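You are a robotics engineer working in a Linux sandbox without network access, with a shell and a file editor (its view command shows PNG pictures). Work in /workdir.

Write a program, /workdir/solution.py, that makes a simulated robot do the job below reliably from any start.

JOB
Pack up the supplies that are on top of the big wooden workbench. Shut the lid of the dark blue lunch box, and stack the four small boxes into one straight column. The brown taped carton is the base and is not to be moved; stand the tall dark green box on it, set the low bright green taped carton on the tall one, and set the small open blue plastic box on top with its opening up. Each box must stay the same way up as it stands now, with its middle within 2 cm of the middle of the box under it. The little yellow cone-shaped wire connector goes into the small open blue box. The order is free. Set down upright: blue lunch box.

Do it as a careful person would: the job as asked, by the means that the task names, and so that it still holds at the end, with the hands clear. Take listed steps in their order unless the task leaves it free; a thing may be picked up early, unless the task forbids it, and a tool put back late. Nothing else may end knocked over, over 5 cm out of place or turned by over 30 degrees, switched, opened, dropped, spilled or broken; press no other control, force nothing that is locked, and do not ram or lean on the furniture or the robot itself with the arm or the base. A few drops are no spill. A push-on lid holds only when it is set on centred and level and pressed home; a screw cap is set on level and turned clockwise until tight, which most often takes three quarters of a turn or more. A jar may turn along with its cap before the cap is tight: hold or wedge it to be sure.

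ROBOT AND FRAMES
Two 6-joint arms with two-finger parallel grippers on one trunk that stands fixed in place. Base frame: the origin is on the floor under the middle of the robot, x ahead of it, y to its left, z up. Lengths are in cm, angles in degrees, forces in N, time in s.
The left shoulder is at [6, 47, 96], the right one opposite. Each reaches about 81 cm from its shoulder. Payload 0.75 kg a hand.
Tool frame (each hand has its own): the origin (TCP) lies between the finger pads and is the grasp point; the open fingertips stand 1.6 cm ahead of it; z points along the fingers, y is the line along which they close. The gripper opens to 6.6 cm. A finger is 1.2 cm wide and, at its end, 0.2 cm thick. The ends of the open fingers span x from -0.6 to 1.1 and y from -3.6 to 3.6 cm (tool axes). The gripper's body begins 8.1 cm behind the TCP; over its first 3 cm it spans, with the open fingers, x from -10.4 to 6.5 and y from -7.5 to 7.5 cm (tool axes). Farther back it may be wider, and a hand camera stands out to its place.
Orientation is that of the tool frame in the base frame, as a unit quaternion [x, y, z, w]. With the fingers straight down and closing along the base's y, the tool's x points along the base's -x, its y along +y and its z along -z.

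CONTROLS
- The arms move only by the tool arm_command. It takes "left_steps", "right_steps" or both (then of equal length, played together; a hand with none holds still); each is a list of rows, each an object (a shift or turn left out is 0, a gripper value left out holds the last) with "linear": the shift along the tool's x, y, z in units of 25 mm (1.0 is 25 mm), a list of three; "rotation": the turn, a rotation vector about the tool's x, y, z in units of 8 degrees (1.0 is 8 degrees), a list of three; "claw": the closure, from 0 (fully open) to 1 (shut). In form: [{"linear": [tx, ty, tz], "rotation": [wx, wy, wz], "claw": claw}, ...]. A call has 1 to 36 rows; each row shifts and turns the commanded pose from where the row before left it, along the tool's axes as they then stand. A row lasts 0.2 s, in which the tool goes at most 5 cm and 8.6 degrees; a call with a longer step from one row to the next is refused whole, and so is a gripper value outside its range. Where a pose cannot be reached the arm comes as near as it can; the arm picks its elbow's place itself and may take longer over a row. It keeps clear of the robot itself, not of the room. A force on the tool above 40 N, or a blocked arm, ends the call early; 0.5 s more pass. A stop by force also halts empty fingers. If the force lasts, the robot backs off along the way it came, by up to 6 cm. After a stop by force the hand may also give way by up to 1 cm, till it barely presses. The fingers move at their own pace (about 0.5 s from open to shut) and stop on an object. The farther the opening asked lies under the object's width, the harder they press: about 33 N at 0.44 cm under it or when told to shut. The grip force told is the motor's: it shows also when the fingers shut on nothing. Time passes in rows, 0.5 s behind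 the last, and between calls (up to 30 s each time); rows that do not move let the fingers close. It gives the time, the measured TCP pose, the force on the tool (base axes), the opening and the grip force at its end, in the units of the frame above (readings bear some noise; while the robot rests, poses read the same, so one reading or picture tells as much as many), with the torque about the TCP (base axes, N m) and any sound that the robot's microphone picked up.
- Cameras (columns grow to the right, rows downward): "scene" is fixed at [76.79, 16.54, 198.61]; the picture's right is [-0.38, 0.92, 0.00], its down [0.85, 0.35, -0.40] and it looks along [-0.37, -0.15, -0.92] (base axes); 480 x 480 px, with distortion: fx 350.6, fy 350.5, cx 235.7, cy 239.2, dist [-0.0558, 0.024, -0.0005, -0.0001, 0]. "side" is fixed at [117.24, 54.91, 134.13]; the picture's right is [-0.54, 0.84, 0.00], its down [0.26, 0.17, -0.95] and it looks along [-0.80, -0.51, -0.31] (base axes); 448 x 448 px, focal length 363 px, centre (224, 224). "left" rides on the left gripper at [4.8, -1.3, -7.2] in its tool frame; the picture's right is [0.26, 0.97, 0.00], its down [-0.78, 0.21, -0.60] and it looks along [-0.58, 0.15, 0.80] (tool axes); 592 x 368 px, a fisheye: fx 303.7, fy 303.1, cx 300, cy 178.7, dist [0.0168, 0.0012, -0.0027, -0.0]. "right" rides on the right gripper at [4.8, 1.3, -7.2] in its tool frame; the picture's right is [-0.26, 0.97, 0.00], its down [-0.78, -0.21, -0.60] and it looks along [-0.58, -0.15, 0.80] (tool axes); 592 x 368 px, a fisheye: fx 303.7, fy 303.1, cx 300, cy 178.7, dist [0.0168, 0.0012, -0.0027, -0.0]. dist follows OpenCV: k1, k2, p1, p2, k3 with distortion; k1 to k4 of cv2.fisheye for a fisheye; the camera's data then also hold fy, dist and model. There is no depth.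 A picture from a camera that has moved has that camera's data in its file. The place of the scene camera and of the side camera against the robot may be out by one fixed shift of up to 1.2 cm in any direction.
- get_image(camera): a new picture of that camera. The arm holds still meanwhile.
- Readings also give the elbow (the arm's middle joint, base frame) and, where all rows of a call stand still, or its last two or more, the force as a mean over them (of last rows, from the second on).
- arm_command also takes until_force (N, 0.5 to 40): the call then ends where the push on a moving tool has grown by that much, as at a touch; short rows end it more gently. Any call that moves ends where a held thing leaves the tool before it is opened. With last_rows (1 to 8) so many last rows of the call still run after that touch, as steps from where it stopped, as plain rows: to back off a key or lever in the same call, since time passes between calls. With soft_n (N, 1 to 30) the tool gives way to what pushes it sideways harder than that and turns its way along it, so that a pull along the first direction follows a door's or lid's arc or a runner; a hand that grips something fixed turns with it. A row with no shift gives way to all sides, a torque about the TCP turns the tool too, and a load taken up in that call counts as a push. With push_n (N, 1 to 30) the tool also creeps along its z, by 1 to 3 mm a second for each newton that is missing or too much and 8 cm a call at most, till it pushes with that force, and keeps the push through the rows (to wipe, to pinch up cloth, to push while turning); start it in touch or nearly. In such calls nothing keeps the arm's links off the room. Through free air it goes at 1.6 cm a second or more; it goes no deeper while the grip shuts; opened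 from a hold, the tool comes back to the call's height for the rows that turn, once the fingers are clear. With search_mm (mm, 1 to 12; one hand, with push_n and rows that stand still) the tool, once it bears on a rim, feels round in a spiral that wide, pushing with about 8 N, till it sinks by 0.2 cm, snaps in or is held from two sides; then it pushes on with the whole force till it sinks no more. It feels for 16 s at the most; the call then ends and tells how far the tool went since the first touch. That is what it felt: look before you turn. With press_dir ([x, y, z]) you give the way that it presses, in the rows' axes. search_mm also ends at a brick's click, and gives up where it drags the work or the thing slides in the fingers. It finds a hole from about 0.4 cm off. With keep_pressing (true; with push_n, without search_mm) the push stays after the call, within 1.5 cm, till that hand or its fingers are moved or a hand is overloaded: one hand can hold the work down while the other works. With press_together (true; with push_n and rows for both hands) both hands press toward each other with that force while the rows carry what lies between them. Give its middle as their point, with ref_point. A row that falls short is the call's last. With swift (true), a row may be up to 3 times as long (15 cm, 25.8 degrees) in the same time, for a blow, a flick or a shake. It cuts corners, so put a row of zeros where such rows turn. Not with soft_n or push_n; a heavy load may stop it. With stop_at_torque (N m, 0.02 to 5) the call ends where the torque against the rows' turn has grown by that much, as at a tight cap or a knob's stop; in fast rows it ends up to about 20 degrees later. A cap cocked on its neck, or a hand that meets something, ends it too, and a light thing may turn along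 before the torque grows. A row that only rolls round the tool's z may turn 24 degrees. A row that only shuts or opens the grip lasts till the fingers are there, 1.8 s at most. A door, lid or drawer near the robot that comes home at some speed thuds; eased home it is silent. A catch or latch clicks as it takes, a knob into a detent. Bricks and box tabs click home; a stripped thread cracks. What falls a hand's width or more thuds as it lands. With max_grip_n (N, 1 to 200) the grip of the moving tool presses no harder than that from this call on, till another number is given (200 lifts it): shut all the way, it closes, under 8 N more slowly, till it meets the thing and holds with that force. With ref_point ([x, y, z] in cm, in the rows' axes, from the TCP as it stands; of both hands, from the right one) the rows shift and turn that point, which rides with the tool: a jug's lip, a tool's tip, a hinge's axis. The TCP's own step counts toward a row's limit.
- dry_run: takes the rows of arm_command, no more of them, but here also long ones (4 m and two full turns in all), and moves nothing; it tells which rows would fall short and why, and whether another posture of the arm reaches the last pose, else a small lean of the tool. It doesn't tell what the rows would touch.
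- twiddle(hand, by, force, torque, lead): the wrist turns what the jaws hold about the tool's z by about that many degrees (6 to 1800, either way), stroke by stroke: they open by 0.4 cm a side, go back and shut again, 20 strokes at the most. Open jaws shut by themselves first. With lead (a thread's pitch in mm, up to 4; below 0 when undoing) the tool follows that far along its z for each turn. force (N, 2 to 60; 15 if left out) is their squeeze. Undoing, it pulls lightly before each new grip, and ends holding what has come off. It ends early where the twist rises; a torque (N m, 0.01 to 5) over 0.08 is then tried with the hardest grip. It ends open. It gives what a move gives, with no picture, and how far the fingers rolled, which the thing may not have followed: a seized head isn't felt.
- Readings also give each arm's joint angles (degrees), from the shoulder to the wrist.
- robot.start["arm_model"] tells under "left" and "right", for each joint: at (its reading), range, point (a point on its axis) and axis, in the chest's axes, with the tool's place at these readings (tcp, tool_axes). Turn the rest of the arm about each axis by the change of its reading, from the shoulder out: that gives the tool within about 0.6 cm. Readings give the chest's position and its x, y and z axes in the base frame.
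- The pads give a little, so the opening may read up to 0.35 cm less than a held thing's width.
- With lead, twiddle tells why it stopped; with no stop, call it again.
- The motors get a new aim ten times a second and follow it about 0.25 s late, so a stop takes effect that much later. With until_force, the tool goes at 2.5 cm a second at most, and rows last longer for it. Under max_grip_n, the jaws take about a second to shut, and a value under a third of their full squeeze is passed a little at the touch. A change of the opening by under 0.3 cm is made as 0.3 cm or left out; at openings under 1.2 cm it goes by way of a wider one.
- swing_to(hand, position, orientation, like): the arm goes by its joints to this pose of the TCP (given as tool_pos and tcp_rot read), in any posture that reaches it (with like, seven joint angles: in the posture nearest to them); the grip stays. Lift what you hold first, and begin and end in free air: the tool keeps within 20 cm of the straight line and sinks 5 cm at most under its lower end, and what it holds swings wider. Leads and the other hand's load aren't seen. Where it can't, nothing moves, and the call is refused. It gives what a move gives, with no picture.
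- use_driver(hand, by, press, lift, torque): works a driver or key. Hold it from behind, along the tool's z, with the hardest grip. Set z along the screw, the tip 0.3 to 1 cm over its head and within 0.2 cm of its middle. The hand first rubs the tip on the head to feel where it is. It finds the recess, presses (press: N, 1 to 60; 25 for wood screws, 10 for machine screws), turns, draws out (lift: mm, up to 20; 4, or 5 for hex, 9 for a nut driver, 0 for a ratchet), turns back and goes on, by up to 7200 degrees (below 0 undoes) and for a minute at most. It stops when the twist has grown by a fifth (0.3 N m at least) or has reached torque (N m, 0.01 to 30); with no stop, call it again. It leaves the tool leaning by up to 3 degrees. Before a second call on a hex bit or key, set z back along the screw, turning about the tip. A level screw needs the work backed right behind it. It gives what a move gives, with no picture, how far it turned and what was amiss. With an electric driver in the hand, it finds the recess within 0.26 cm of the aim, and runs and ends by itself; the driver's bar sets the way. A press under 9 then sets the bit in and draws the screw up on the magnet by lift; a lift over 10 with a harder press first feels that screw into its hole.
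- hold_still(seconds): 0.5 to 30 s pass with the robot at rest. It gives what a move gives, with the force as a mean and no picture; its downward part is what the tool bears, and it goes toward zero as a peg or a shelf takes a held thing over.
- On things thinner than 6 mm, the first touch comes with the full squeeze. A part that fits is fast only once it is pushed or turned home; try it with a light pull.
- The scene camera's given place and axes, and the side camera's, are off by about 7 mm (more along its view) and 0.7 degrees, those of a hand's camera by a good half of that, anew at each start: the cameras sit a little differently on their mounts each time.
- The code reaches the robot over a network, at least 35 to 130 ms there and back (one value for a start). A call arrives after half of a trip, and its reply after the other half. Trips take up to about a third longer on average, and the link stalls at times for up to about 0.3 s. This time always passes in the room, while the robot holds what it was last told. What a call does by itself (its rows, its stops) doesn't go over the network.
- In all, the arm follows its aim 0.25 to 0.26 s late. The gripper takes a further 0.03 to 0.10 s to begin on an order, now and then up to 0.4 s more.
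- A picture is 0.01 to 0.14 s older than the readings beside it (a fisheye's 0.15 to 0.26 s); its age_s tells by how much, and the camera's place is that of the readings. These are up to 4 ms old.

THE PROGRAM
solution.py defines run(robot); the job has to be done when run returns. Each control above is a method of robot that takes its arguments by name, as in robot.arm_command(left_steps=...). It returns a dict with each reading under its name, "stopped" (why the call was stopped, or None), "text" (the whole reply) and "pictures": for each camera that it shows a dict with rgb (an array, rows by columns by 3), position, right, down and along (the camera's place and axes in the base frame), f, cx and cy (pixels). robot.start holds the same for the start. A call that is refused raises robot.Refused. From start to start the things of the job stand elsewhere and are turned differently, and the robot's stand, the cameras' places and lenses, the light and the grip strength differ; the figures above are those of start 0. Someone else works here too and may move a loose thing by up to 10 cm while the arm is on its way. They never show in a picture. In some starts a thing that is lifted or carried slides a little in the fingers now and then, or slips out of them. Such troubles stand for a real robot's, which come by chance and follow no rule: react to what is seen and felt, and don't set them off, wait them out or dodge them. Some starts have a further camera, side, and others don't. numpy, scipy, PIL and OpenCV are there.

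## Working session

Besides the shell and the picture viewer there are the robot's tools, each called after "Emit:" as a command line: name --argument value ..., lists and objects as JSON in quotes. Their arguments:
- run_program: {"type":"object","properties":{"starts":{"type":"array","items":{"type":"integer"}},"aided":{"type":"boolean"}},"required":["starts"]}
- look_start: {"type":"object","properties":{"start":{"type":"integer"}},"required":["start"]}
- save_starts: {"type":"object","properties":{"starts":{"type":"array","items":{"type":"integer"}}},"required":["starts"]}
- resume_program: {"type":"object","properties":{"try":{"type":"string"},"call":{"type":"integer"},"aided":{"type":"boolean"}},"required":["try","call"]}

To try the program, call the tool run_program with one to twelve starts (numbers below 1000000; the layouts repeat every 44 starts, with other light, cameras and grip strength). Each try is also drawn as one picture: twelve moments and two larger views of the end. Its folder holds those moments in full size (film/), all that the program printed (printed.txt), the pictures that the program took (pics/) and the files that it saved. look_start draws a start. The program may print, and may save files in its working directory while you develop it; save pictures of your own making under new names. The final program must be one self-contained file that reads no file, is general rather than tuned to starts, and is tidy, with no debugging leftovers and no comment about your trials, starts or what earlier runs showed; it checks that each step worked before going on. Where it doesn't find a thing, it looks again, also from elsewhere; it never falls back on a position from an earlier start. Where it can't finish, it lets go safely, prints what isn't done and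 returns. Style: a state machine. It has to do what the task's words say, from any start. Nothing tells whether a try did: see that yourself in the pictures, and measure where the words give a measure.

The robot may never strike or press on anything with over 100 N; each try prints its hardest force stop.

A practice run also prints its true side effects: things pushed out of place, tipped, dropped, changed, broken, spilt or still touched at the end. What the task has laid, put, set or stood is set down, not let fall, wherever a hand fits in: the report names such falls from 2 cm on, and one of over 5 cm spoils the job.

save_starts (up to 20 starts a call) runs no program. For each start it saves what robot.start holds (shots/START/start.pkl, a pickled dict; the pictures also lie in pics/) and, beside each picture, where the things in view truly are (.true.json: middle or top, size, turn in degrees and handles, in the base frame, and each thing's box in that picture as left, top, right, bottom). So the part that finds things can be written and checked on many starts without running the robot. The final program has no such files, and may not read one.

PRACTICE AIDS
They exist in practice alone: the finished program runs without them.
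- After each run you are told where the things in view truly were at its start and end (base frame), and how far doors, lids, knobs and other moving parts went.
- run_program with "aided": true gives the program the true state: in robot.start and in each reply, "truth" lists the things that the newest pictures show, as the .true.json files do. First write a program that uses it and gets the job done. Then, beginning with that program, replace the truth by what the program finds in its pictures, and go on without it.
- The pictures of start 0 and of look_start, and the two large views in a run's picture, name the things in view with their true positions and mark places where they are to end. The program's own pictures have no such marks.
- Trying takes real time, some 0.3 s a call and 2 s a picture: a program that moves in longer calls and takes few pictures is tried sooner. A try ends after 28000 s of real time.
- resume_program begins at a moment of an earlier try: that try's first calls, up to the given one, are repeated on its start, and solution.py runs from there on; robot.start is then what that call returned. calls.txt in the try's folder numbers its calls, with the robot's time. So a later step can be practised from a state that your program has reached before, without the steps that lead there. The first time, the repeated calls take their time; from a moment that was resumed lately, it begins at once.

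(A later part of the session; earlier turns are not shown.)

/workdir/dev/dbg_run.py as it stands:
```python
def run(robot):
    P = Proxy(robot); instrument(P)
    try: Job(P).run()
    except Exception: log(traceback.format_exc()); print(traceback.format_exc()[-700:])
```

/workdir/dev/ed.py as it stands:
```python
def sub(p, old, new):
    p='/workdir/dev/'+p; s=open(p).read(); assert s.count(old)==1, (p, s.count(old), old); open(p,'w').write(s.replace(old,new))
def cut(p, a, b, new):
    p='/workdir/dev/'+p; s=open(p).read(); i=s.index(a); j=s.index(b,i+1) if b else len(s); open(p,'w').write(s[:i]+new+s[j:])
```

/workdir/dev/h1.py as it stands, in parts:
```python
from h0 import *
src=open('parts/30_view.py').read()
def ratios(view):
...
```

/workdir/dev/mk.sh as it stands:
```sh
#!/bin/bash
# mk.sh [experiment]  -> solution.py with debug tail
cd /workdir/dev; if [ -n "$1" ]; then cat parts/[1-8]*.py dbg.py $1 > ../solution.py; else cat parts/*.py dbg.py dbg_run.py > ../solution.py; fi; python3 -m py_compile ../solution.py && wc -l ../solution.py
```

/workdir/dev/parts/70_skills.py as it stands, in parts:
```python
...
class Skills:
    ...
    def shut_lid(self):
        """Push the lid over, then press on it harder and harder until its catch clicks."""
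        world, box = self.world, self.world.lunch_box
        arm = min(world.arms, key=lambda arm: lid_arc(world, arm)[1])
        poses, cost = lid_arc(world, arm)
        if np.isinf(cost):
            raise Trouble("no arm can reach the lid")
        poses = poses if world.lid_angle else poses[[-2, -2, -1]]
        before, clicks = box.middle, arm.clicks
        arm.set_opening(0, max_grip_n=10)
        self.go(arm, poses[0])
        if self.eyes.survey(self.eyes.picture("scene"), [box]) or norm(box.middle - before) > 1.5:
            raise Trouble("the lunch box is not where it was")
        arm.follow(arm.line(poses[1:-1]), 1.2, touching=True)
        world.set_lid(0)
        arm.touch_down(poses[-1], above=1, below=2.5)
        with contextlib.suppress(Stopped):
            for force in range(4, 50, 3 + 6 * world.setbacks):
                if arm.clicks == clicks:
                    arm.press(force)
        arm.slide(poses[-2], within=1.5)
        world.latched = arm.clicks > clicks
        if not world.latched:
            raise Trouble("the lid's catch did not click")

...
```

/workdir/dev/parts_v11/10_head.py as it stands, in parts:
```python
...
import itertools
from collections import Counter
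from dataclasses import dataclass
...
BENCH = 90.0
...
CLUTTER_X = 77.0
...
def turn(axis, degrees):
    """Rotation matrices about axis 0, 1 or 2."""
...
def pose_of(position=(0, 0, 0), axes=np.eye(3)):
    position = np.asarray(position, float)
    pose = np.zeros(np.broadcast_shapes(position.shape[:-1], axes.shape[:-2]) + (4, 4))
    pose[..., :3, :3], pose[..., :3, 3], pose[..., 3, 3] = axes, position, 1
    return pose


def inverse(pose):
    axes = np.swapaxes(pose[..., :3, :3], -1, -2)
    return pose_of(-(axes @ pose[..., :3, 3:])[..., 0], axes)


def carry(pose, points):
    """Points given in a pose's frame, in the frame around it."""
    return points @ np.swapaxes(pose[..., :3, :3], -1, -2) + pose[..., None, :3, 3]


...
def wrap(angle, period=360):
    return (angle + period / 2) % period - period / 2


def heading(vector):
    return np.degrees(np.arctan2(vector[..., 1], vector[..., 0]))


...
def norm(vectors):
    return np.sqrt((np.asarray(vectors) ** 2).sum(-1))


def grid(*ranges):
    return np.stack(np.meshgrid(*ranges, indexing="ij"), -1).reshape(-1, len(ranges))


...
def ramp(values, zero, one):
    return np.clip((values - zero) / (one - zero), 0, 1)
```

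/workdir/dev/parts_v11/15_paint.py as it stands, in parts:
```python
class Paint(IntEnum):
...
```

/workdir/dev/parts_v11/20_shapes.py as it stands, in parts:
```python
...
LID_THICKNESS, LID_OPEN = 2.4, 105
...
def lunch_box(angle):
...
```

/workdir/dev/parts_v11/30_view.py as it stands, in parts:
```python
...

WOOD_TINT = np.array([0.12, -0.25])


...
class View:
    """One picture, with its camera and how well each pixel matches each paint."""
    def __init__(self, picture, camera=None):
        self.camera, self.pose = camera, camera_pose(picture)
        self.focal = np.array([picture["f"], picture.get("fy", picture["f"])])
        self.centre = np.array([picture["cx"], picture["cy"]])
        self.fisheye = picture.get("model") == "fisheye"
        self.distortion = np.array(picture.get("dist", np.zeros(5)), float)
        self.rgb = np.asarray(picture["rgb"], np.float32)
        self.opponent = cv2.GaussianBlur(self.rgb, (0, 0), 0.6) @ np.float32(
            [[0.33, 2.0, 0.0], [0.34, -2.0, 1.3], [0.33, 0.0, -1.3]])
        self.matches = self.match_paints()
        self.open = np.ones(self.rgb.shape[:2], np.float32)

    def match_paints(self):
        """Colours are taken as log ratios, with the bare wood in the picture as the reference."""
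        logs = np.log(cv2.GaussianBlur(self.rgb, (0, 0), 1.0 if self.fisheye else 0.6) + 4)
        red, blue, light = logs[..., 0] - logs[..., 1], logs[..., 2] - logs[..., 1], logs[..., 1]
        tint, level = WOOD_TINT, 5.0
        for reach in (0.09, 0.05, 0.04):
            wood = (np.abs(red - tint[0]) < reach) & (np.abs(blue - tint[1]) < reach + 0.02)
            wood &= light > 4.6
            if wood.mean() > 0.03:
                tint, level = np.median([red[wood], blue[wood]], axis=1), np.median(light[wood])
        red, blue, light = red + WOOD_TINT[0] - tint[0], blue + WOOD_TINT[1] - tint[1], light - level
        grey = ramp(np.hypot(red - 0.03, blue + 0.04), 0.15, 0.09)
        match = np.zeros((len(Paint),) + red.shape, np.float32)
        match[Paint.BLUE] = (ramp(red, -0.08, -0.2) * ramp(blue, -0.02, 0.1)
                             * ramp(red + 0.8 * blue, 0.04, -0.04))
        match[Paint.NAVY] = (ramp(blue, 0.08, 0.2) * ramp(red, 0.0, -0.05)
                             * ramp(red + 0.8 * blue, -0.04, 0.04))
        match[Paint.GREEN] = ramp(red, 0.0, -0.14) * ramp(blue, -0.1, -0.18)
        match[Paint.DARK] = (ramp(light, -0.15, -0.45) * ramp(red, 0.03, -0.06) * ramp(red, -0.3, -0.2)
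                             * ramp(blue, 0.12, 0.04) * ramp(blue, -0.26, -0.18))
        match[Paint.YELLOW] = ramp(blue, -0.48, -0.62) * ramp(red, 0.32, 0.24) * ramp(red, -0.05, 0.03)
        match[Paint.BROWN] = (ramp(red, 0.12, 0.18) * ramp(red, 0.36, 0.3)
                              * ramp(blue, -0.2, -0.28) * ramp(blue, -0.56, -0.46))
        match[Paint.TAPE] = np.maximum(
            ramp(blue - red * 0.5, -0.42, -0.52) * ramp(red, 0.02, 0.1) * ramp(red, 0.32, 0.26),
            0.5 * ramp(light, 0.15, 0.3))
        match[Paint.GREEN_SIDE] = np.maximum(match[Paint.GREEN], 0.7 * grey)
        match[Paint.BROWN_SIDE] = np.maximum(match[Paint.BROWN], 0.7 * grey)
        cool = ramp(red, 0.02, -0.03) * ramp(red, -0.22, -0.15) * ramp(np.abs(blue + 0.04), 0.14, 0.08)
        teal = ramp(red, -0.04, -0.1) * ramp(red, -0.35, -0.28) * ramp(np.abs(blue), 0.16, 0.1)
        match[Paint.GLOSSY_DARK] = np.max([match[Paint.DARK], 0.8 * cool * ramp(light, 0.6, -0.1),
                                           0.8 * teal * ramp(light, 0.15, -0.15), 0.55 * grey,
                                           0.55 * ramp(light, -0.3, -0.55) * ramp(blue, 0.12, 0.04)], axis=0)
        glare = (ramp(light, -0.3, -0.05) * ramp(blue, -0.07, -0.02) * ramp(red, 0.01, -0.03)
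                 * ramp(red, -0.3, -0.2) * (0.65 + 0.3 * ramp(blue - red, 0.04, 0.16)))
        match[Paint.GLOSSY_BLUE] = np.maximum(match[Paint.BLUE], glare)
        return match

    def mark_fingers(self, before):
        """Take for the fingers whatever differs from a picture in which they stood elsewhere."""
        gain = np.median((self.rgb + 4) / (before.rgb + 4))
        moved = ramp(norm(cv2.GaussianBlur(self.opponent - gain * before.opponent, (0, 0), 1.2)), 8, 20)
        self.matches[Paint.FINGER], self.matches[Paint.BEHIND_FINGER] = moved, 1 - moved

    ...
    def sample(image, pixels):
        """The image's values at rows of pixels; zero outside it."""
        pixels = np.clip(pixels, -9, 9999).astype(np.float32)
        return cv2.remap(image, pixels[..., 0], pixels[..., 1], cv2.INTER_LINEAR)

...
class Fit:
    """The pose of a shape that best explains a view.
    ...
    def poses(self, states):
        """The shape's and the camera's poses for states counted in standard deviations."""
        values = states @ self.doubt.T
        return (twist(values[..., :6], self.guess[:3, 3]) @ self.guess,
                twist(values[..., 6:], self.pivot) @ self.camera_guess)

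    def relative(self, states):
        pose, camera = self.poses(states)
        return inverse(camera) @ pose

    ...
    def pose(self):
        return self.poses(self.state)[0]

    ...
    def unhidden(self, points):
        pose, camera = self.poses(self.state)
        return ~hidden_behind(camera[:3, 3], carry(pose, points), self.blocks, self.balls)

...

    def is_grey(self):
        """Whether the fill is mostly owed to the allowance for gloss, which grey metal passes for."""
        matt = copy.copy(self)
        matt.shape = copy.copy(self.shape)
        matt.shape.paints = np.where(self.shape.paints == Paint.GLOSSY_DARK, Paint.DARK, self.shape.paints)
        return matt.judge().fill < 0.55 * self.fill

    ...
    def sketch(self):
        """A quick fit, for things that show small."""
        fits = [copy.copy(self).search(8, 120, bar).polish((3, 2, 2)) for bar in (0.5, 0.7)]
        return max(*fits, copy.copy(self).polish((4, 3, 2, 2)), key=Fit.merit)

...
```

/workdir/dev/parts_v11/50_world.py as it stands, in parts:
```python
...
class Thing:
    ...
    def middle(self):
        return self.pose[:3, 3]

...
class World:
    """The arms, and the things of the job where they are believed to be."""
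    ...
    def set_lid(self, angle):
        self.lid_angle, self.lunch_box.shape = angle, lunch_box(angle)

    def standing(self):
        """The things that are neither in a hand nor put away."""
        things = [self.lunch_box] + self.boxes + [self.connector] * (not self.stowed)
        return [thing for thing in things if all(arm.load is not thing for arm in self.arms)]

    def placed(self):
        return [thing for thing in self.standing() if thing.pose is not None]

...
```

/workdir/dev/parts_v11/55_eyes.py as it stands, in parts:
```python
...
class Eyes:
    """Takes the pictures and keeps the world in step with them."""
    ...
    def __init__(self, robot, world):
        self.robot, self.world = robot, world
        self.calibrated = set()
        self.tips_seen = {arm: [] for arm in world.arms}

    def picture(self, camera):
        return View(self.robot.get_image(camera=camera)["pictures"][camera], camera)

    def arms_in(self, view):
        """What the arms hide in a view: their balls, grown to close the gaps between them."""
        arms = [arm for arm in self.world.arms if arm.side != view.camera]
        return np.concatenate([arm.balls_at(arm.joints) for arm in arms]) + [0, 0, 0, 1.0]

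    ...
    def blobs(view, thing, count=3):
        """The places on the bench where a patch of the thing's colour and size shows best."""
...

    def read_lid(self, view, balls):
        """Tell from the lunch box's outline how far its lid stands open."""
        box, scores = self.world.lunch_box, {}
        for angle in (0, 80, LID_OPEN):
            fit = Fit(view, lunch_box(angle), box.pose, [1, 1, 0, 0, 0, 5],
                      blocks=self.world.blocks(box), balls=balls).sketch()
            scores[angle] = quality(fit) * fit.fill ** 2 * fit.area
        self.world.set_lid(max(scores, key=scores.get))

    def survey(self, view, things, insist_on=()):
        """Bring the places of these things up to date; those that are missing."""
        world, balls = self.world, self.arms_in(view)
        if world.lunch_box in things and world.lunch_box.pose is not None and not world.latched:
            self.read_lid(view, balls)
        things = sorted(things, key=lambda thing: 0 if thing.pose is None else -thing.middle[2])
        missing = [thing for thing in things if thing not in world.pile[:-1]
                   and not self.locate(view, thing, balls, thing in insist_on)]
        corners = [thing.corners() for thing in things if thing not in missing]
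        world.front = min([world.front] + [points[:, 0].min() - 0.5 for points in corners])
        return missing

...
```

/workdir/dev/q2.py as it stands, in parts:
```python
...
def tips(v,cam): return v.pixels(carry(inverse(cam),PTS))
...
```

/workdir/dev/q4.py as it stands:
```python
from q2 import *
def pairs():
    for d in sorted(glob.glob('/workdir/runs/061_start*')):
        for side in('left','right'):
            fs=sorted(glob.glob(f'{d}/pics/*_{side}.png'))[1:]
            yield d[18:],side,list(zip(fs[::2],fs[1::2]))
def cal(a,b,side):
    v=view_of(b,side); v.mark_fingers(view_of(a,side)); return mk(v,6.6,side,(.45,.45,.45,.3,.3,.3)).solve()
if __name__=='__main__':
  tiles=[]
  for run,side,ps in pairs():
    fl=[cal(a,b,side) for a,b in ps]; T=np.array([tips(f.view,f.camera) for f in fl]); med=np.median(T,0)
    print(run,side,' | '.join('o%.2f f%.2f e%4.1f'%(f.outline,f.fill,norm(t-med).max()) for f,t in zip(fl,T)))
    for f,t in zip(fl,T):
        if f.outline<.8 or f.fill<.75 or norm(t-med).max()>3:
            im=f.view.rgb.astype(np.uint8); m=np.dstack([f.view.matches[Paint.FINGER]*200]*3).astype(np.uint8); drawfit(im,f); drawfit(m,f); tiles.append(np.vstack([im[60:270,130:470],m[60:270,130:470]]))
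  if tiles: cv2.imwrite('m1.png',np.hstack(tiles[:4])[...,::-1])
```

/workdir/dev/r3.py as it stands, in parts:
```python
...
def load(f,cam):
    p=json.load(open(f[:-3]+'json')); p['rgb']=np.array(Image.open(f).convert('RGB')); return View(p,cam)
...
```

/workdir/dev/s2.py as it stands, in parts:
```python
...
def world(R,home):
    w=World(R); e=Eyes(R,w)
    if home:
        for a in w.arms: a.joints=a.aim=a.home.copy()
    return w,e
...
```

```bash
cd /workdir/dev; python3 - <<'EOF'
from ed import *
p='parts/30_view.py'
sub(p,'''        self.matches = self.match_paints()
        self.open = np.ones(self.rgb.shape[:2], np.float32)

    def match_paints(self):
        """Colours are taken as log ratios, with the bare wood in the picture as the reference."""
        logs = np.log(cv2.GaussianBlur(self.rgb, (0, 0), 1.0 if self.fisheye else 0.6) + 4)
        red, blue, light = logs[..., 0] - logs[..., 1], logs[..., 2] - logs[..., 1], logs[..., 1]
        tint, level = WOOD_TINT, 5.0
        for reach in (0.09, 0.05, 0.04):
            wood = (np.abs(red - tint[0]) < reach) & (np.abs(blue - tint[1]) < reach + 0.02)
            wood &= light > 4.6
            if wood.mean() > 0.03:
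                tint, level = np.median([red[wood], blue[wood]], axis=1), np.median(light[wood])
        red, blue, light = red + WOOD_TINT[0] - tint[0], blue + WOOD_TINT[1] - tint[1], light - level
        grey = ramp(np.hypot(red - 0.03, blue + 0.04), 0.15, 0.09)
        match = np.zeros((len(Paint),) + red.shape, np.float32)
''','''        logs = np.log(cv2.GaussianBlur(self.rgb, (0, 0), 1.0 if self.fisheye else 0.6) + 4)
        self.colours = logs @ np.float32([[1, 0, 0], [-1, -1, 1], [0, 1, 0]])
        self.matches = np.zeros((len(Paint),) + self.rgb.shape[:2], np.float32)
        self.open = np.ones(self.rgb.shape[:2], np.float32)

    def bench_colours(self):
        """The colours in the directions in which the bench's top is mostly bare."""
        places = grid(np.arange(48, CLUTTER_X - 3), np.arange(-45, 46), [BENCH])
        colours = self.sample(self.colours, self.pixels(carry(inverse(self.pose), places))[None])[0]
        return colours[colours[:, 2] > 0]

    def match_paints(self, wood):
        """Match the paints, with the bare wood, which has about this colour, as the reference."""
        least_light = wood[2] - 0.48
        for reach in (0.09, 0.05, 0.04):
            bare = (np.abs(self.colours - wood)[..., :2] < [reach, reach + 0.02]).all(-1)
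            bare &= self.colours[..., 2] > least_light
            if bare.mean() > 0.03:
                wood = np.median(self.colours[bare], axis=0)
        red, blue, light = np.moveaxis(self.colours - wood + WOOD, -1, 0)
        grey = ramp(np.hypot(red - 0.03, blue + 0.04), 0.15, 0.09)
        match = self.matches
''')
sub(p,'''        match[Paint.GLOSSY_BLUE] = np.maximum(match[Paint.BLUE], glare)
        return match
''','''        match[Paint.GLOSSY_BLUE] = np.maximum(match[Paint.BLUE], glare)
''')
sub(p,'''WOOD_TINT = np.array([0.12, -0.25])
''','''WOOD = np.array([0.12, -0.25, 0.0])  # a colour: the logs of red over green, blue over green, and green
''')
sub(p,'''        gain = np.median((self.rgb + 4) / (before.rgb + 4))
''','''        above_fingers = np.s_[:len(self.rgb) // 6]
        gain = np.exp(np.median((self.colours - before.colours)[above_fingers][..., 2]))
''')
sub(p,'''    def is_grey(self):''','''    def excess(self, paint):
        """How many more of the pixels in the shape's silhouette have this paint than lack it."""
        points = carry(self.relative(self.state), self.shape.points[self.unhidden(self.shape.points)])
        pixels, silhouette = self.view.pixels(points), np.zeros_like(self.view.open)
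        radii = 0.7 * np.sqrt(self.shape.areas.max()) * self.view.focal[0] / norm(points)
        for pixel, radius in zip(pixels.round().astype(int).tolist(), radii.round().astype(int).tolist()):
            cv2.circle(silhouette, pixel, radius, 1, cv2.FILLED)
        return (silhouette * self.view.open * (2 * self.view.matches[paint] - 1)).sum()

    def is_grey(self):''')
p='parts/55_eyes.py'
sub(p,'''        self.tips_seen = {arm: [] for arm in world.arms}

    def picture(self, camera):
        return View(self.robot.get_image(camera=camera)["pictures"][camera], camera)
''','''        self.tips_seen, self.bench_seen = defaultdict(list), defaultdict(list)

    def picture(self, camera):
        """A new picture. Its colours are judged by how the bench has shown in this camera so far."""
        view = View(self.robot.get_image(camera=camera)["pictures"][camera], camera)
        self.bench_seen[camera].append(view.bench_colours())
        colours = np.concatenate(self.bench_seen[camera])
        lit = colours[:, 2] > np.percentile(colours[:, 2], 85) - 0.35
        view.match_paints(np.median(colours[lit], axis=0))
        return view
''')
cut(p,'''    def read_lid(self, view, balls):''','''    def survey(''','''    def read_lid(self, view, balls):
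        """Tell from the lunch box's silhouette how far its lid stands open."""
        box = self.world.lunch_box
        fits = {angle: Fit(view, lunch_box(angle), box.pose, [1, 1, 0, 0, 0, 5],
                           blocks=self.world.blocks(box), balls=balls).sketch() for angle in (0, 80, LID_OPEN)}
        self.world.set_lid(max(fits, key=lambda angle: fits[angle].excess(Paint.NAVY)))

''')
sub('parts/10_head.py','from collections import Counter','from collections import Counter, defaultdict')
sub('parts/70_skills.py','''        poses = poses if world.lid_angle else poses[[-2, -2, -1]]
''','')
EOF
cat > r7.py <<'EOF'
from vis import *
from PIL import Image
import os
class Fake:
    start=pickle.load(open('/workdir/shots/0/start.pkl','rb')); cast=1
    def get_image(s,camera):
        p=json.load(open(s.f[:-3]+'json')); p['rgb']=np.clip(np.array(Image.open(s.f).convert('RGB'))*s.cast,0,255); return {'pictures':{camera:p}}
def fresh():
    R=Fake(); w=World(R); e=Eyes(R,w)
    for a in w.arms: a.joints=a.home
    return R,w,e
def pic(e,f): e.robot.f=f; return e.picture(f.split('_')[-1][:-4])
def lid_scores(e,v):
    box=e.world.lunch_box
    return [Fit(v,lunch_box(a),box.pose,[1,1,0,0,0,5],blocks=e.world.blocks(box),balls=e.arms_in(v)).sketch().excess(Paint.NAVY) for a in (0,80,105)]
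if __name__=='__main__':
  k=int(sys.argv[1]); np.set_printoptions(precision=1,suppress=True)
  for d in sorted(glob.glob('/workdir/runs/06[2-4]*'))[k::2]:
    R,w,e=fresh(); fs=sorted(glob.glob(d+'/pics/*_scene.png'))[1:]
    v=pic(e,fs[0]); miss=e.survey(v,w.standing()); a=np.array(lid_scores(e,v))
    v=pic(e,fs[-1]); e.survey(v,[t for t in w.standing() if t is not w.lunch_box]); b=np.array(lid_scores(e,v))
    print(d[-3:],[t.name for t in miss],'open',a.round(),'OK' if a.argmax()==2 else 'BAD','end',b.round(),'OK' if b.argmax()==0 else 'BAD')
EOF
(python3 r7.py 0 > o0.txt &  python3 r7.py 1 > o1.txt; wait); cat o0.txt o1.txt
```

```text
218 [] open [3660. 4667. 6234.] OK end [3760. 2059.  509.] OK
220 [] open [2096. 2436. 3389.] OK end [2122. 1246.  259.] OK
222 [] open [2283. 2702. 3647.] OK end [2210. 1444.  418.] OK
225 [] open [2956. 3596. 4606.] OK end [2790. 1825.  460.] OK
227 [] open [1960. 2261. 3081.] OK end [1996. 1302.  455.] OK
255 [] open [1884. 2230. 3060.] OK end [1958. 1265.  472.] OK
228 [] open [2318. 2945. 3734.] OK end [2142. 1266.  175.] OK
231 [] open [1837. 2084. 2762.] OK end [1838. 1259.  500.] OK
233 [] open [2518. 2910. 3709.] OK end [2353. 1661.  582.] OK
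237 [] open [1955. 2345. 3020.] OK end [1799. 1150.  174.] OK
239 [] open [1990. 2292. 3209.] OK end [2155. 1401.  576.] OK
241 ['wire connector'] open [1791. 2078. 2672.] OK end [1638. 1065.  278.] OK
244 [] open [2641. 3029. 4017.] OK end [ 573.  774. 1294.] BAD
246 [] open [2466. 2810. 3871.] OK end [2645. 1635.  701.] OK
248 [] open [2206. 2549. 3390.] OK end [2256. 2560. 3368.] BAD
250 [] open [2442. 2840. 3591.] OK end [2270. 1638.  643.] OK
252 [] open [2016. 2396. 3426.] OK end [2163. 1335.  495.] OK
254 [] open [3468. 4380. 5535.] OK end [3244. 2006.  384.] OK
219 [] open [3061. 3698. 4659.] OK end [2957. 2131.  743.] OK
221 [] open [3111. 3591. 4564.] OK end [3023. 2072.  808.] OK
224 [] open [2385. 2822. 3825.] OK end [2397. 1712.  746.] OK
226 [] open [2186. 2589. 3471.] OK end [2279. 1542.  709.] OK
243 [] open [2079. 2437. 3319.] OK end [2220. 1463.  624.] OK
256 [] open [1780. 2100. 2879.] OK end [1822. 1222.  400.] OK
230 [] open [2288. 2663. 3496.] OK end [2036. 1420.  324.] OK
232 [] open [2316. 2701. 3551.] OK end [2163. 1474.  404.] OK
235 [] open [2119. 2370. 3223.] OK end [2146. 1409.  623.] OK
238 [] open [3775. 4473. 5860.] OK end [3677. 2347.  616.] OK
240 [] open [2803. 3277. 4505.] OK end [2924. 2066.  879.] OK
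242 [] open [2073. 2414. 3141.] OK end [1898. 1364.  462.] OK
245 [] open [2256. 2848. 3795.] OK end [2354. 1564.  369.] OK
247 [] open [2054. 2643. 3466.] OK end [2152. 1439.  264.] OK
249 [] open [2524. 2888. 3715.] OK end [2530. 1746.  688.] OK
251 [] open [2041. 2378. 3127.] OK end [2009. 1375.  485.] OK
253 [] open [2264. 2584. 3268.] OK end [2078. 1407.  515.] OK
257 [] open [2130. 2448. 3131.] OK end [2088. 1397.  597.] OK
```

```bash
cd /workdir/dev; python3 - <<'EOF'
from ed import *
p='parts/30_view.py'
sub(p,'''WOOD = np.array([0.12, -0.25, 0.0])  # a colour''','''WOOD = np.array([0.12, -0.25, 5.1])  # a colour''')
sub(p,'''self.colours - wood + WOOD, -1, 0)''','''self.colours - wood + WOOD * [1, 1, 0], -1, 0)''')
p='parts/55_eyes.py'
sub(p,'''np.concatenate(self.bench_seen[camera])''','''np.vstack([WOOD, *self.bench_seen[camera]])''')
sub(p,'''        fits = {angle: Fit(view, lunch_box(angle), box.pose, [1, 1, 0, 0, 0, 5],
                           blocks=self.world.blocks(box), balls=balls).sketch() for angle in (0, 80, LID_OPEN)}
''','''        fits = {angle: Fit(view, lunch_box(angle), box.pose, [1, 1, 0, 0, 0, 5],
                           blocks=self.world.blocks(box), balls=balls).sketch()
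                for angle in (0, 80, LID_OPEN)}
''')
EOF
awk 'length>110{print FILENAME": "FNR}' parts/*.py; grep -n "missing\|survey wire" ../runs/063_start241/log.txt | head -8; cat > r8.py <<'EOF'
from r7 import *
R,w,e=fresh(); f=sorted(glob.glob('/workdir/runs/063_start241/pics/*_scene.png'))[1]; v=pic(e,f)
for k in range(4):
    R,w,e=fresh(); print([t.name for t in e.survey(v,w.standing())])
t=w.connector; px=v.pixels(carry(inverse(v.pose),np.array([[63.9,14.3,91.2]])))[0].astype(int)
for place in e.blobs(v,t):
    print(place,[ '%.2f %.2f %.2f'%(f.fill,f.outline,f.area) for f in [Fit(v,t.shape,pose_of(place,turn(2,y)),[.43,.43,0,0,0,20]).sketch() for y in (0,60,-60)]])
s=np.s_[px[1]-25:px[1]+25,px[0]-25:px[0]+25]
cv2.imwrite('m1.png',np.hstack([cv2.resize(x.astype(np.uint8),(300,300),interpolation=0) for x in (v.rgb[s],np.dstack([v.matches[Paint.YELLOW][s]*255]*3))])[...,::-1])
EOF
python3 r8.py
```

```text
18:    survey wire connector None 
19:    missing ['wire connector']
22:    survey wire connector None 
23:    missing ['wire connector']
25:    survey wire connector (array([64.5 , 14.09, 91.2 ]), 2) 
26:    missing []
66:    missing []
93:    survey wire connector (array([64.5 , 14.09, 91.2 ]), 2) 
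['wire connector']
['wire connector']
['wire connector']
['wire connector']
[64.5 14.  91.2] ['0.25 1.00 14.61', '0.26 1.00 14.16', '0.25 1.00 14.50']
```

View /workdir/dev/m1.png

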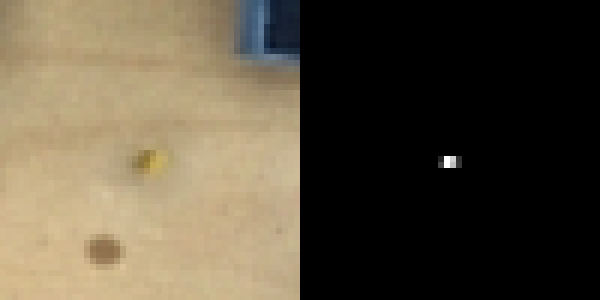

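```bash
cd /workdir/dev; cat > r9.py <<'EOF'
from r7 import *
def refine(v,wood,least):
    for reach in (0.09,0.05,0.04):
        bare=(np.abs(v.colours-wood)[...,:2]<[reach,reach+.02]).all(-1)&(v.colours[...,2]>least)
        if bare.mean()>.03: wood=np.median(v.colours[bare],axis=0)
    return wood
def mp(v,wood): v.prior=wood; v.new=refine(v,wood,wood[2]-.48); v.old=refine(v,np.array([.12,-.25,5.]),4.6)
View.match_paints=mp
rows=[]; np.set_printoptions(precision=2,suppress=True,linewidth=200)
for d in sorted(glob.glob('/workdir/runs/06[2-4]*'))+['/workdir/runs/050_start37']:
    R,w,e=fresh()
    for f in sorted(glob.glob(d+'/pics/*.png')):
        if '/000_' in f: continue
        v=pic(e,f); rows.append((np.abs((v.new-v.old)*[1,1,.25]).max(),f[14:],v.prior,v.old,v.new))
print(len(rows),np.percentile([r[0] for r in rows],[50,90,99]))
seen=Counter()
for r in sorted(rows,key=lambda r:-r[0]):
    k=r[1][:12]+r[1][-9:]; seen[k]+=1
    if seen[k]==1 and r[0]>.02: print('%.2f'%r[0],*r[1:])
EOF
cat > r10.py <<'EOF'
from q4 import *
import re
def more():
    d='/workdir/runs/064_start244/pics'
    yield '244','right',[(f'{d}/{a:03d}_right.png',f'{d}/{b:03d}_right.png') for a,b in [(33,36),(40,43),(47,50),(54,57),(75,77),(81,83),(87,89),(93,95),(113,115),(119,121),(125,127),(130,133)]]
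    yield from pairs()
for run,side,ps in more():
    fl=[cal(a,b,side) for a,b in ps]; T=np.array([tips(f.view,f.camera) for f in fl]); med=np.median(T,0)
    print(run,side,' | '.join('o%.2f f%.2f e%.1f'%(f.outline,f.fill,norm(t-med).max()) for f,t in zip(fl,T)))
EOF
(python3 r9.py > o0.txt &  python3 r10.py > o1.txt; wait); cat o0.txt o1.txt
```

```text
2184 [0.   0.   0.15]
0.19 064_start248/pics/427_scene.png [-0.07 -0.14  5.16] [ 0.12 -0.25  5.  ] [-0.07 -0.14  5.08]
0.15 050_start37/pics/105_left.png [-0.03 -0.15  5.14] [ 0.12 -0.25  5.  ] [-0.03 -0.14  5.18]
0.06 062_start218/pics/204_left.png [ 0.2  -0.29  4.91] [ 0.18 -0.21  4.73] [ 0.22 -0.27  4.68]
0.03 063_start230/pics/176_right.png [ 0.08 -0.19  5.13] [ 0.12 -0.2   4.82] [ 0.11 -0.18  4.96]
0.03 064_start250/pics/164_left.png [ 0.17 -0.29  4.96] [ 0.17 -0.26  4.76] [ 0.19 -0.26  4.63]
0.03 062_start222/pics/131_right.png [ 0.06 -0.22  5.14] [ 0.09 -0.18  4.74] [ 0.07 -0.17  4.87]
0.03 062_start255/pics/338_right.png [ 0.12 -0.22  5.23] [ 0.13 -0.24  5.12] [ 0.12 -0.22  5.25]
0.03 064_start254/pics/358_right.png [ 0.12 -0.26  5.31] [ 0.13 -0.24  5.18] [ 0.12 -0.24  5.3 ]
0.03 062_start220/pics/136_right.png [ 0.12 -0.25  5.14] [ 0.16 -0.24  4.71] [ 0.15 -0.22  4.82]
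0.02 063_start237/pics/344_right.png [ 0.17 -0.28  5.12] [ 0.17 -0.27  5.15] [ 0.18 -0.29  5.11]
244 right o0.98 f0.82 e0.4 | o0.99 f0.81 e0.2 | o0.99 f0.83 e0.8 | o0.99 f0.83 e0.9 | o0.96 f0.81 e0.4 | o0.97 f0.76 e0.7 | o0.97 f0.83 e0.2 | o1.00 f0.82 e0.9 | o0.95 f0.77 e0.1 | o0.99 f0.82 e0.7 | o0.98 f0.81 e0.3 | o0.99 f0.83 e0.1
start13 left o0.96 f0.83 e0.0 | o0.98 f0.83 e0.8 | o0.97 f0.80 e0.2
start13 right o1.00 f0.79 e0.0 | o1.00 f0.82 e0.3 | o0.99 f0.82 e0.8
start176 left o0.96 f0.81 e0.3 | o0.98 f0.80 e0.0 | o0.98 f0.77 e0.6
start176 right o0.99 f0.83 e0.9 | o1.00 f0.82 e0.1 | o1.00 f0.70 e0.5
start181 left o0.89 f0.83 e0.2 | o0.98 f0.82 e0.1 | o0.92 f0.84 e0.1
start181 right o0.98 f0.84 e0.1 | o0.98 f0.85 e0.0 | o0.95 f0.84 e0.9
start186 left o0.99 f0.86 e0.0 | o0.93 f0.84 e0.5 | o0.92 f0.88 e0.5
start186 right o0.98 f0.82 e0.0 | o0.96 f0.80 e1.1 | o0.98 f0.82 e0.1
start190 left o0.95 f0.84 e0.1 | o0.86 f0.83 e0.0 | o0.92 f0.83 e1.1
start190 right o0.99 f0.81 e0.4 | o1.00 f0.85 e0.1 | o0.97 f0.81 e0.1
start199 left o0.99 f0.81 e0.0 | o0.97 f0.77 e0.6 | o0.89 f0.76 e1.0
start199 right o0.98 f0.84 e0.1 | o0.97 f0.84 e0.1 | o1.00 f0.83 e1.1
start211 left o0.99 f0.84 e0.0 | o1.00 f0.85 e0.5 | o1.00 f0.85 e0.3
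start211 right o0.99 f0.81 e0.1 | o1.00 f0.78 e0.2 | o0.97 f0.74 e0.2
start212 left o0.95 f0.82 e0.4 | o0.92 f0.80 e0.3 | o0.88 f0.72 e0.2
start212 right o0.97 f0.87 e0.1 | o0.98 f0.90 e0.4 | o1.00 f0.85 e0.4
```

```bash
cd /workdir/dev; ./mk.sh; ls ../shots | wc -l; ls ../shots/0 ../shots/0/pics; python3 -c "
import json; t=json.load(open('/workdir/shots/0/pics/000_scene.true.json')); print(type(t)); print(str(t)[:600])"
```

```text
2368 ../solution.py
100
../shots/0:
pics
start.pkl

../shots/0/pics:
000_left.json
000_left.png
000_left.true.json
000_right.json
000_right.png
000_right.true.json
000_scene.json
000_scene.png
000_scene.true.json
000_side.json
000_side.png
000_side.true.json
<class 'dict'>
{'time_s': 0.0, 'things': [{'name': 'lunch box lid', 'centre': [42.8, -39.0, 101.0], 'handles': [[42.6, -39.0, 108.1]], 'moves': 'turns', 'axis': [0.0, -1.0, 0.0], 'pivot': [46.9, -39.0, 94.4], 'now': 105.0, 'shut_open': [0.0, 105.0], 'box': [84, 189, 149, 240]}, {'name': 'screw box', 'centre': [49.0, -18.6, 97.5], 'size': [8.5, 6.0, 15.0], 'yaw': 0.0, 'tilt': 0, 'foot_top_z': [90.0, 105.0], 'box': [149, 231, 187, 277]}, {'name': 'box of cabinet screws', 'centre': [64.9, -6.8, 93.0], 'size': [11.0, 7.0, 6.0], 'yaw': -127.0, 'tilt': 0, 'foot_top_z': [90.0, 96.0], 'box': [164, 297, 203, 343]}, {
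```

Emit:
save_starts --starts '[5000,5001,5002,5003,5004,5005,5006,5007,5008,5009,5010,5011,5012,5013,5014,5015,5016,5017,5018,5019]'

```text
shots/5000: start.pkl, pics/000_scene.true.json, pics/000_right.true.json, pics/000_left.true.json, pics/000_side.true.json
shots/5001: start.pkl, pics/000_scene.true.json, pics/000_right.true.json, pics/000_left.true.json, pics/000_side.true.json
shots/5002: start.pkl, pics/000_scene.true.json, pics/000_right.true.json, pics/000_left.true.json, pics/000_side.true.json
shots/5003: start.pkl, pics/000_scene.true.json, pics/000_right.true.json, pics/000_left.true.json, pics/000_side.true.json
shots/5004: start.pkl, pics/000_scene.true.json, pics/000_right.true.json, pics/000_left.true.json, pics/000_side.true.json
shots/5005: start.pkl, pics/000_scene.true.json, pics/000_right.true.json, pics/000_left.true.json, pics/000_side.true.json
shots/5006: start.pkl, pics/000_scene.true.json, pics/000_right.true.json, pics/000_left.true.json, pics/000_side.true.json
shots/5007: start.pkl, pics/000_scene.true.json, pics/000_right.true.json, pics/000_left.true.json, pics/000_side.true.json
shots/5008: start.pkl, pics/000_scene.true.json, pics/000_right.true.json, pics/000_left.true.json, pics/000_side.true.json
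shots/5009: start.pkl, pics/000_scene.true.json, pics/000_right.true.json, pics/000_left.true.json, pics/000_side.true.json
shots/5010: start.pkl, pics/000_scene.true.json, pics/000_right.true.json, pics/000_left.true.json, pics/000_side.true.json
shots/5011: start.pkl, pics/000_scene.true.json, pics/000_right.true.json, pics/000_left.true.json, pics/000_side.true.json
shots/5012: start.pkl, pics/000_scene.true.json, pics/000_right.true.json, pics/000_left.true.json, pics/000_side.true.json
shots/5013: start.pkl, pics/000_scene.true.json, pics/000_right.true.json, pics/000_left.true.json, pics/000_side.true.json
shots/5014: start.pkl, pics/000_scene.true.json, pics/000_right.true.json, pics/000_left.true.json, pics/000_side.true.json
shots/5015: start.pkl, pics/000_scene.true.json, pics/000_right.true.json, pics/000_left.true.json, pics/000_side.true.json
shots/5016: start.pkl, pics/000_scene.true.json, pics/000_right.true.json, pics/000_left.true.json, pics/000_side.true.json
shots/5017: start.pkl, pics/000_scene.true.json, pics/000_right.true.json, pics/000_left.true.json, pics/000_side.true.json
shots/5018: start.pkl, pics/000_scene.true.json, pics/000_right.true.json, pics/000_left.true.json, pics/000_side.true.json
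shots/5019: start.pkl, pics/000_scene.true.json, pics/000_right.true.json, pics/000_left.true.json, pics/000_side.true.json
```

```bash
cd /workdir/dev; cat > r11.py <<'EOF'
from r7 import *
NAMES = {'brown carton': 'box of cabinet screws', 'tall dark green box': 'screw box', 'bright green carton': 'box of brads','open blue box': 'wall box', 'wire connector': 'wire connector', 'lunch box': 'lunch box lid'}
def stats(f):
    g=np.array(Image.open(f).convert('RGB'),np.float32); l=g.mean(-1)
    noise=np.median(np.abs(l-cv2.blur(l,(3,3))))
    e1=np.percentile(np.abs(np.diff(cv2.GaussianBlur(l,(0,0),.5),axis=1)),99.5); e2=np.percentile(np.abs(np.diff(cv2.GaussianBlur(l,(0,0),2),axis=1)),99.5)
    m=np.log(np.median(g.reshape(-1,3),0)+4)
    return [noise,e1/e2,m[0]-m[1],m[2]-m[1],m[1]]
k=int(sys.argv[1]); os.makedirs('scan',exist_ok=True)
for d in sorted(glob.glob('/workdir/shots/*'))[k::2]:
    n=d.split('/')[-1]
    if os.path.exists(f'scan/{n}.pkl'): continue
    R=Fake(); R.start=pickle.load(open(d+'/start.pkl','rb')); w=World(R); e=Eyes(R,w)
    v=pic(e,d+'/pics/000_scene.png'); miss=e.survey(v,w.standing())
    T=[t for t in json.load(open(d+'/pics/000_scene.true.json'))['things'] if t['centre'][0]<78]; T={t['name']:t for t in T}
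    err={}
    for t in w.placed():
        u=T.get(NAMES[t.name])
        if u:
            c=np.array(u['centre'][:2])+([11.2,0] if t is w.lunch_box else 0)
            err[t.name]=np.r_[t.middle[:2]-c, 0 if t is w.connector else wrap(heading(t.pose[:3,0])-u.get('yaw',0),360 if t is w.lunch_box else 180)]
    pickle.dump(dict(miss=[t.name for t in miss],err=err,wood=np.median(e.bench_seen['scene'][0],0),st={c:stats(f'{d}/pics/000_{c}.png') for c in('scene','left','right')}),open(f'scan/{n}.pkl','wb'))
EOF
cat > r12.py <<'EOF'
import glob,pickle,numpy as np
np.set_printoptions(precision=2,suppress=True,linewidth=200)
S={f[5:-4]:pickle.load(open(f,'rb')) for f in sorted(glob.glob('scan/*.pkl'))}; print(len(S))
for n,s in S.items():
    E=np.array(list(s['err'].values())); med=np.median(E[:,:2],0)
    bad={k:v for k,v in s['err'].items() if np.hypot(*(v[:2]-med))>1.3 or abs(v[2])>8}
    if s['miss'] or bad: print(n,s['miss'],bad,'wood',s['wood'],np.array(s['st']['scene'][:2]))
print('wood',np.percentile([s['wood'] for s in S.values()],[0,2,50,98,100],axis=0).T)
for c in('scene','left','right'): print(c,np.percentile([s['st'][c] for s in S.values()],[0,2,50,98,100],axis=0).T)
EOF
(python3 r11.py 0 & python3 r11.py 1; wait); python3 r12.py
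```

```text
120
1016 [] {'lunch box': array([-1.4 , -1.81,  0.62])} wood [ 0.11 -0.25  5.02] [0.63 2.65]
wood [[ 0.06  0.07  0.12  0.18  0.23]
 [-0.32 -0.29 -0.25 -0.21 -0.2 ]
 [ 4.81  4.89  5.02  5.15  5.29]]
scene [[ 0.52  0.63  1.    1.62  1.74]
 [ 2.24  2.27  2.89  3.73  3.83]
 [ 0.06  0.08  0.12  0.18  0.22]
 [-0.27 -0.26 -0.22 -0.16 -0.15]
 [ 4.67  4.73  4.89  5.04  5.2 ]]
left [[ 0.52  0.53  0.94  1.48  1.56]
 [ 1.66  1.75  2.32  2.99  3.24]
 [-0.05  0.03  0.1   0.16  0.19]
 [-0.28 -0.24 -0.18 -0.12 -0.08]
 [ 4.77  4.82  4.98  5.21  5.25]]
right [[ 0.48  0.48  0.81  1.48  1.56]
 [ 1.73  1.74  2.19  2.65  2.78]
 [ 0.02  0.06  0.13  0.19  0.24]
 [-0.3  -0.29 -0.23 -0.18 -0.17]
 [ 4.68  4.79  4.95  5.08  5.12]]
```

```bash
cd /workdir/dev; ls; cat mk.sh; cat parts/*.py > ../solution.py; python3 -m py_compile ../solution.py; awk 'length>110' ../solution.py | wc -l; wc -l ../solution.py; cp ../solution.py final_v6.py; ls /workdir
```

```text
a.png
a1.py
a2.py
a3.py
a4.py
a5.py
a6.py
a7.py
a8.py
b.png
b1.py
b2.py
b3.py
b4.py
b5.py
b6.py
b7.py
b8.py
b9.py
c.png
c1.py
c10.py
c11.py
c2.py
c3.py
c4.py
c5.py
c6.py
c7.py
c8.py
c9.py
cal0.pkl
cal1.pkl
calset.pkl
cam.py
cand0.pkl
cand1.pkl
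core0.py
cs.sh
cstat.py
dbg.py
dbg_run.py
e1.py
e2.py
e3.py
e4.py
ed.py
f1.py
final_v1.py
final_v2.py
final_v3.py
final_v4.py
final_v5.py
g1.py
g2.py
g7.py
h0.py
h1.npy
h1.py
h2.py
h3.py
h4.py
h5.py
h6.py
h7.py
h8.py
idx.pkl
k1.py
k2.py
k3.py
k4.py
k5.py
kin.py
lay.py
lg.sh
m1.png
m2.png
m3.png
mk.sh
mont.py
o0.txt
o1.txt
p0.txt
p1.txt
p2.txt
parts
parts_v1
parts_v10
parts_v11
parts_v2
parts_v3
parts_v4
parts_v5
parts_v6
parts_v7
parts_v8
parts_v9
pm.py
q1.py
q2.py
q3.py
q4.py
r1.py
r10.py
r11.py
r12.py
r2.py
r3.py
r4.py
r5.py
r6.py
r7.py
r8.py
r9.py
s1.py
s2.py
s3.py
s4.py
s5.py
s6.py
scan
summ.py
td.py
vis.py
wb.pkl
x1.py
x10.py
x11.py
x2.py
x3.py
x4.py
x5.py
x6.py
x7.py
x8.py
x9.py
z1.png
zoom.py
#!/bin/bash
# mk.sh [experiment]  -> solution.py with debug tail
cd /workdir/dev; if [ -n "$1" ]; then cat parts/[1-8]*.py dbg.py $1 > ../solution.py; else cat parts/*.py dbg.py dbg_run.py > ../solution.py; fi; python3 -m py_compile ../solution.py && wc -l ../solution.py
0
2269 ../solution.py
__pycache__
dev
pics
runs
shots
solution.py
start0
```

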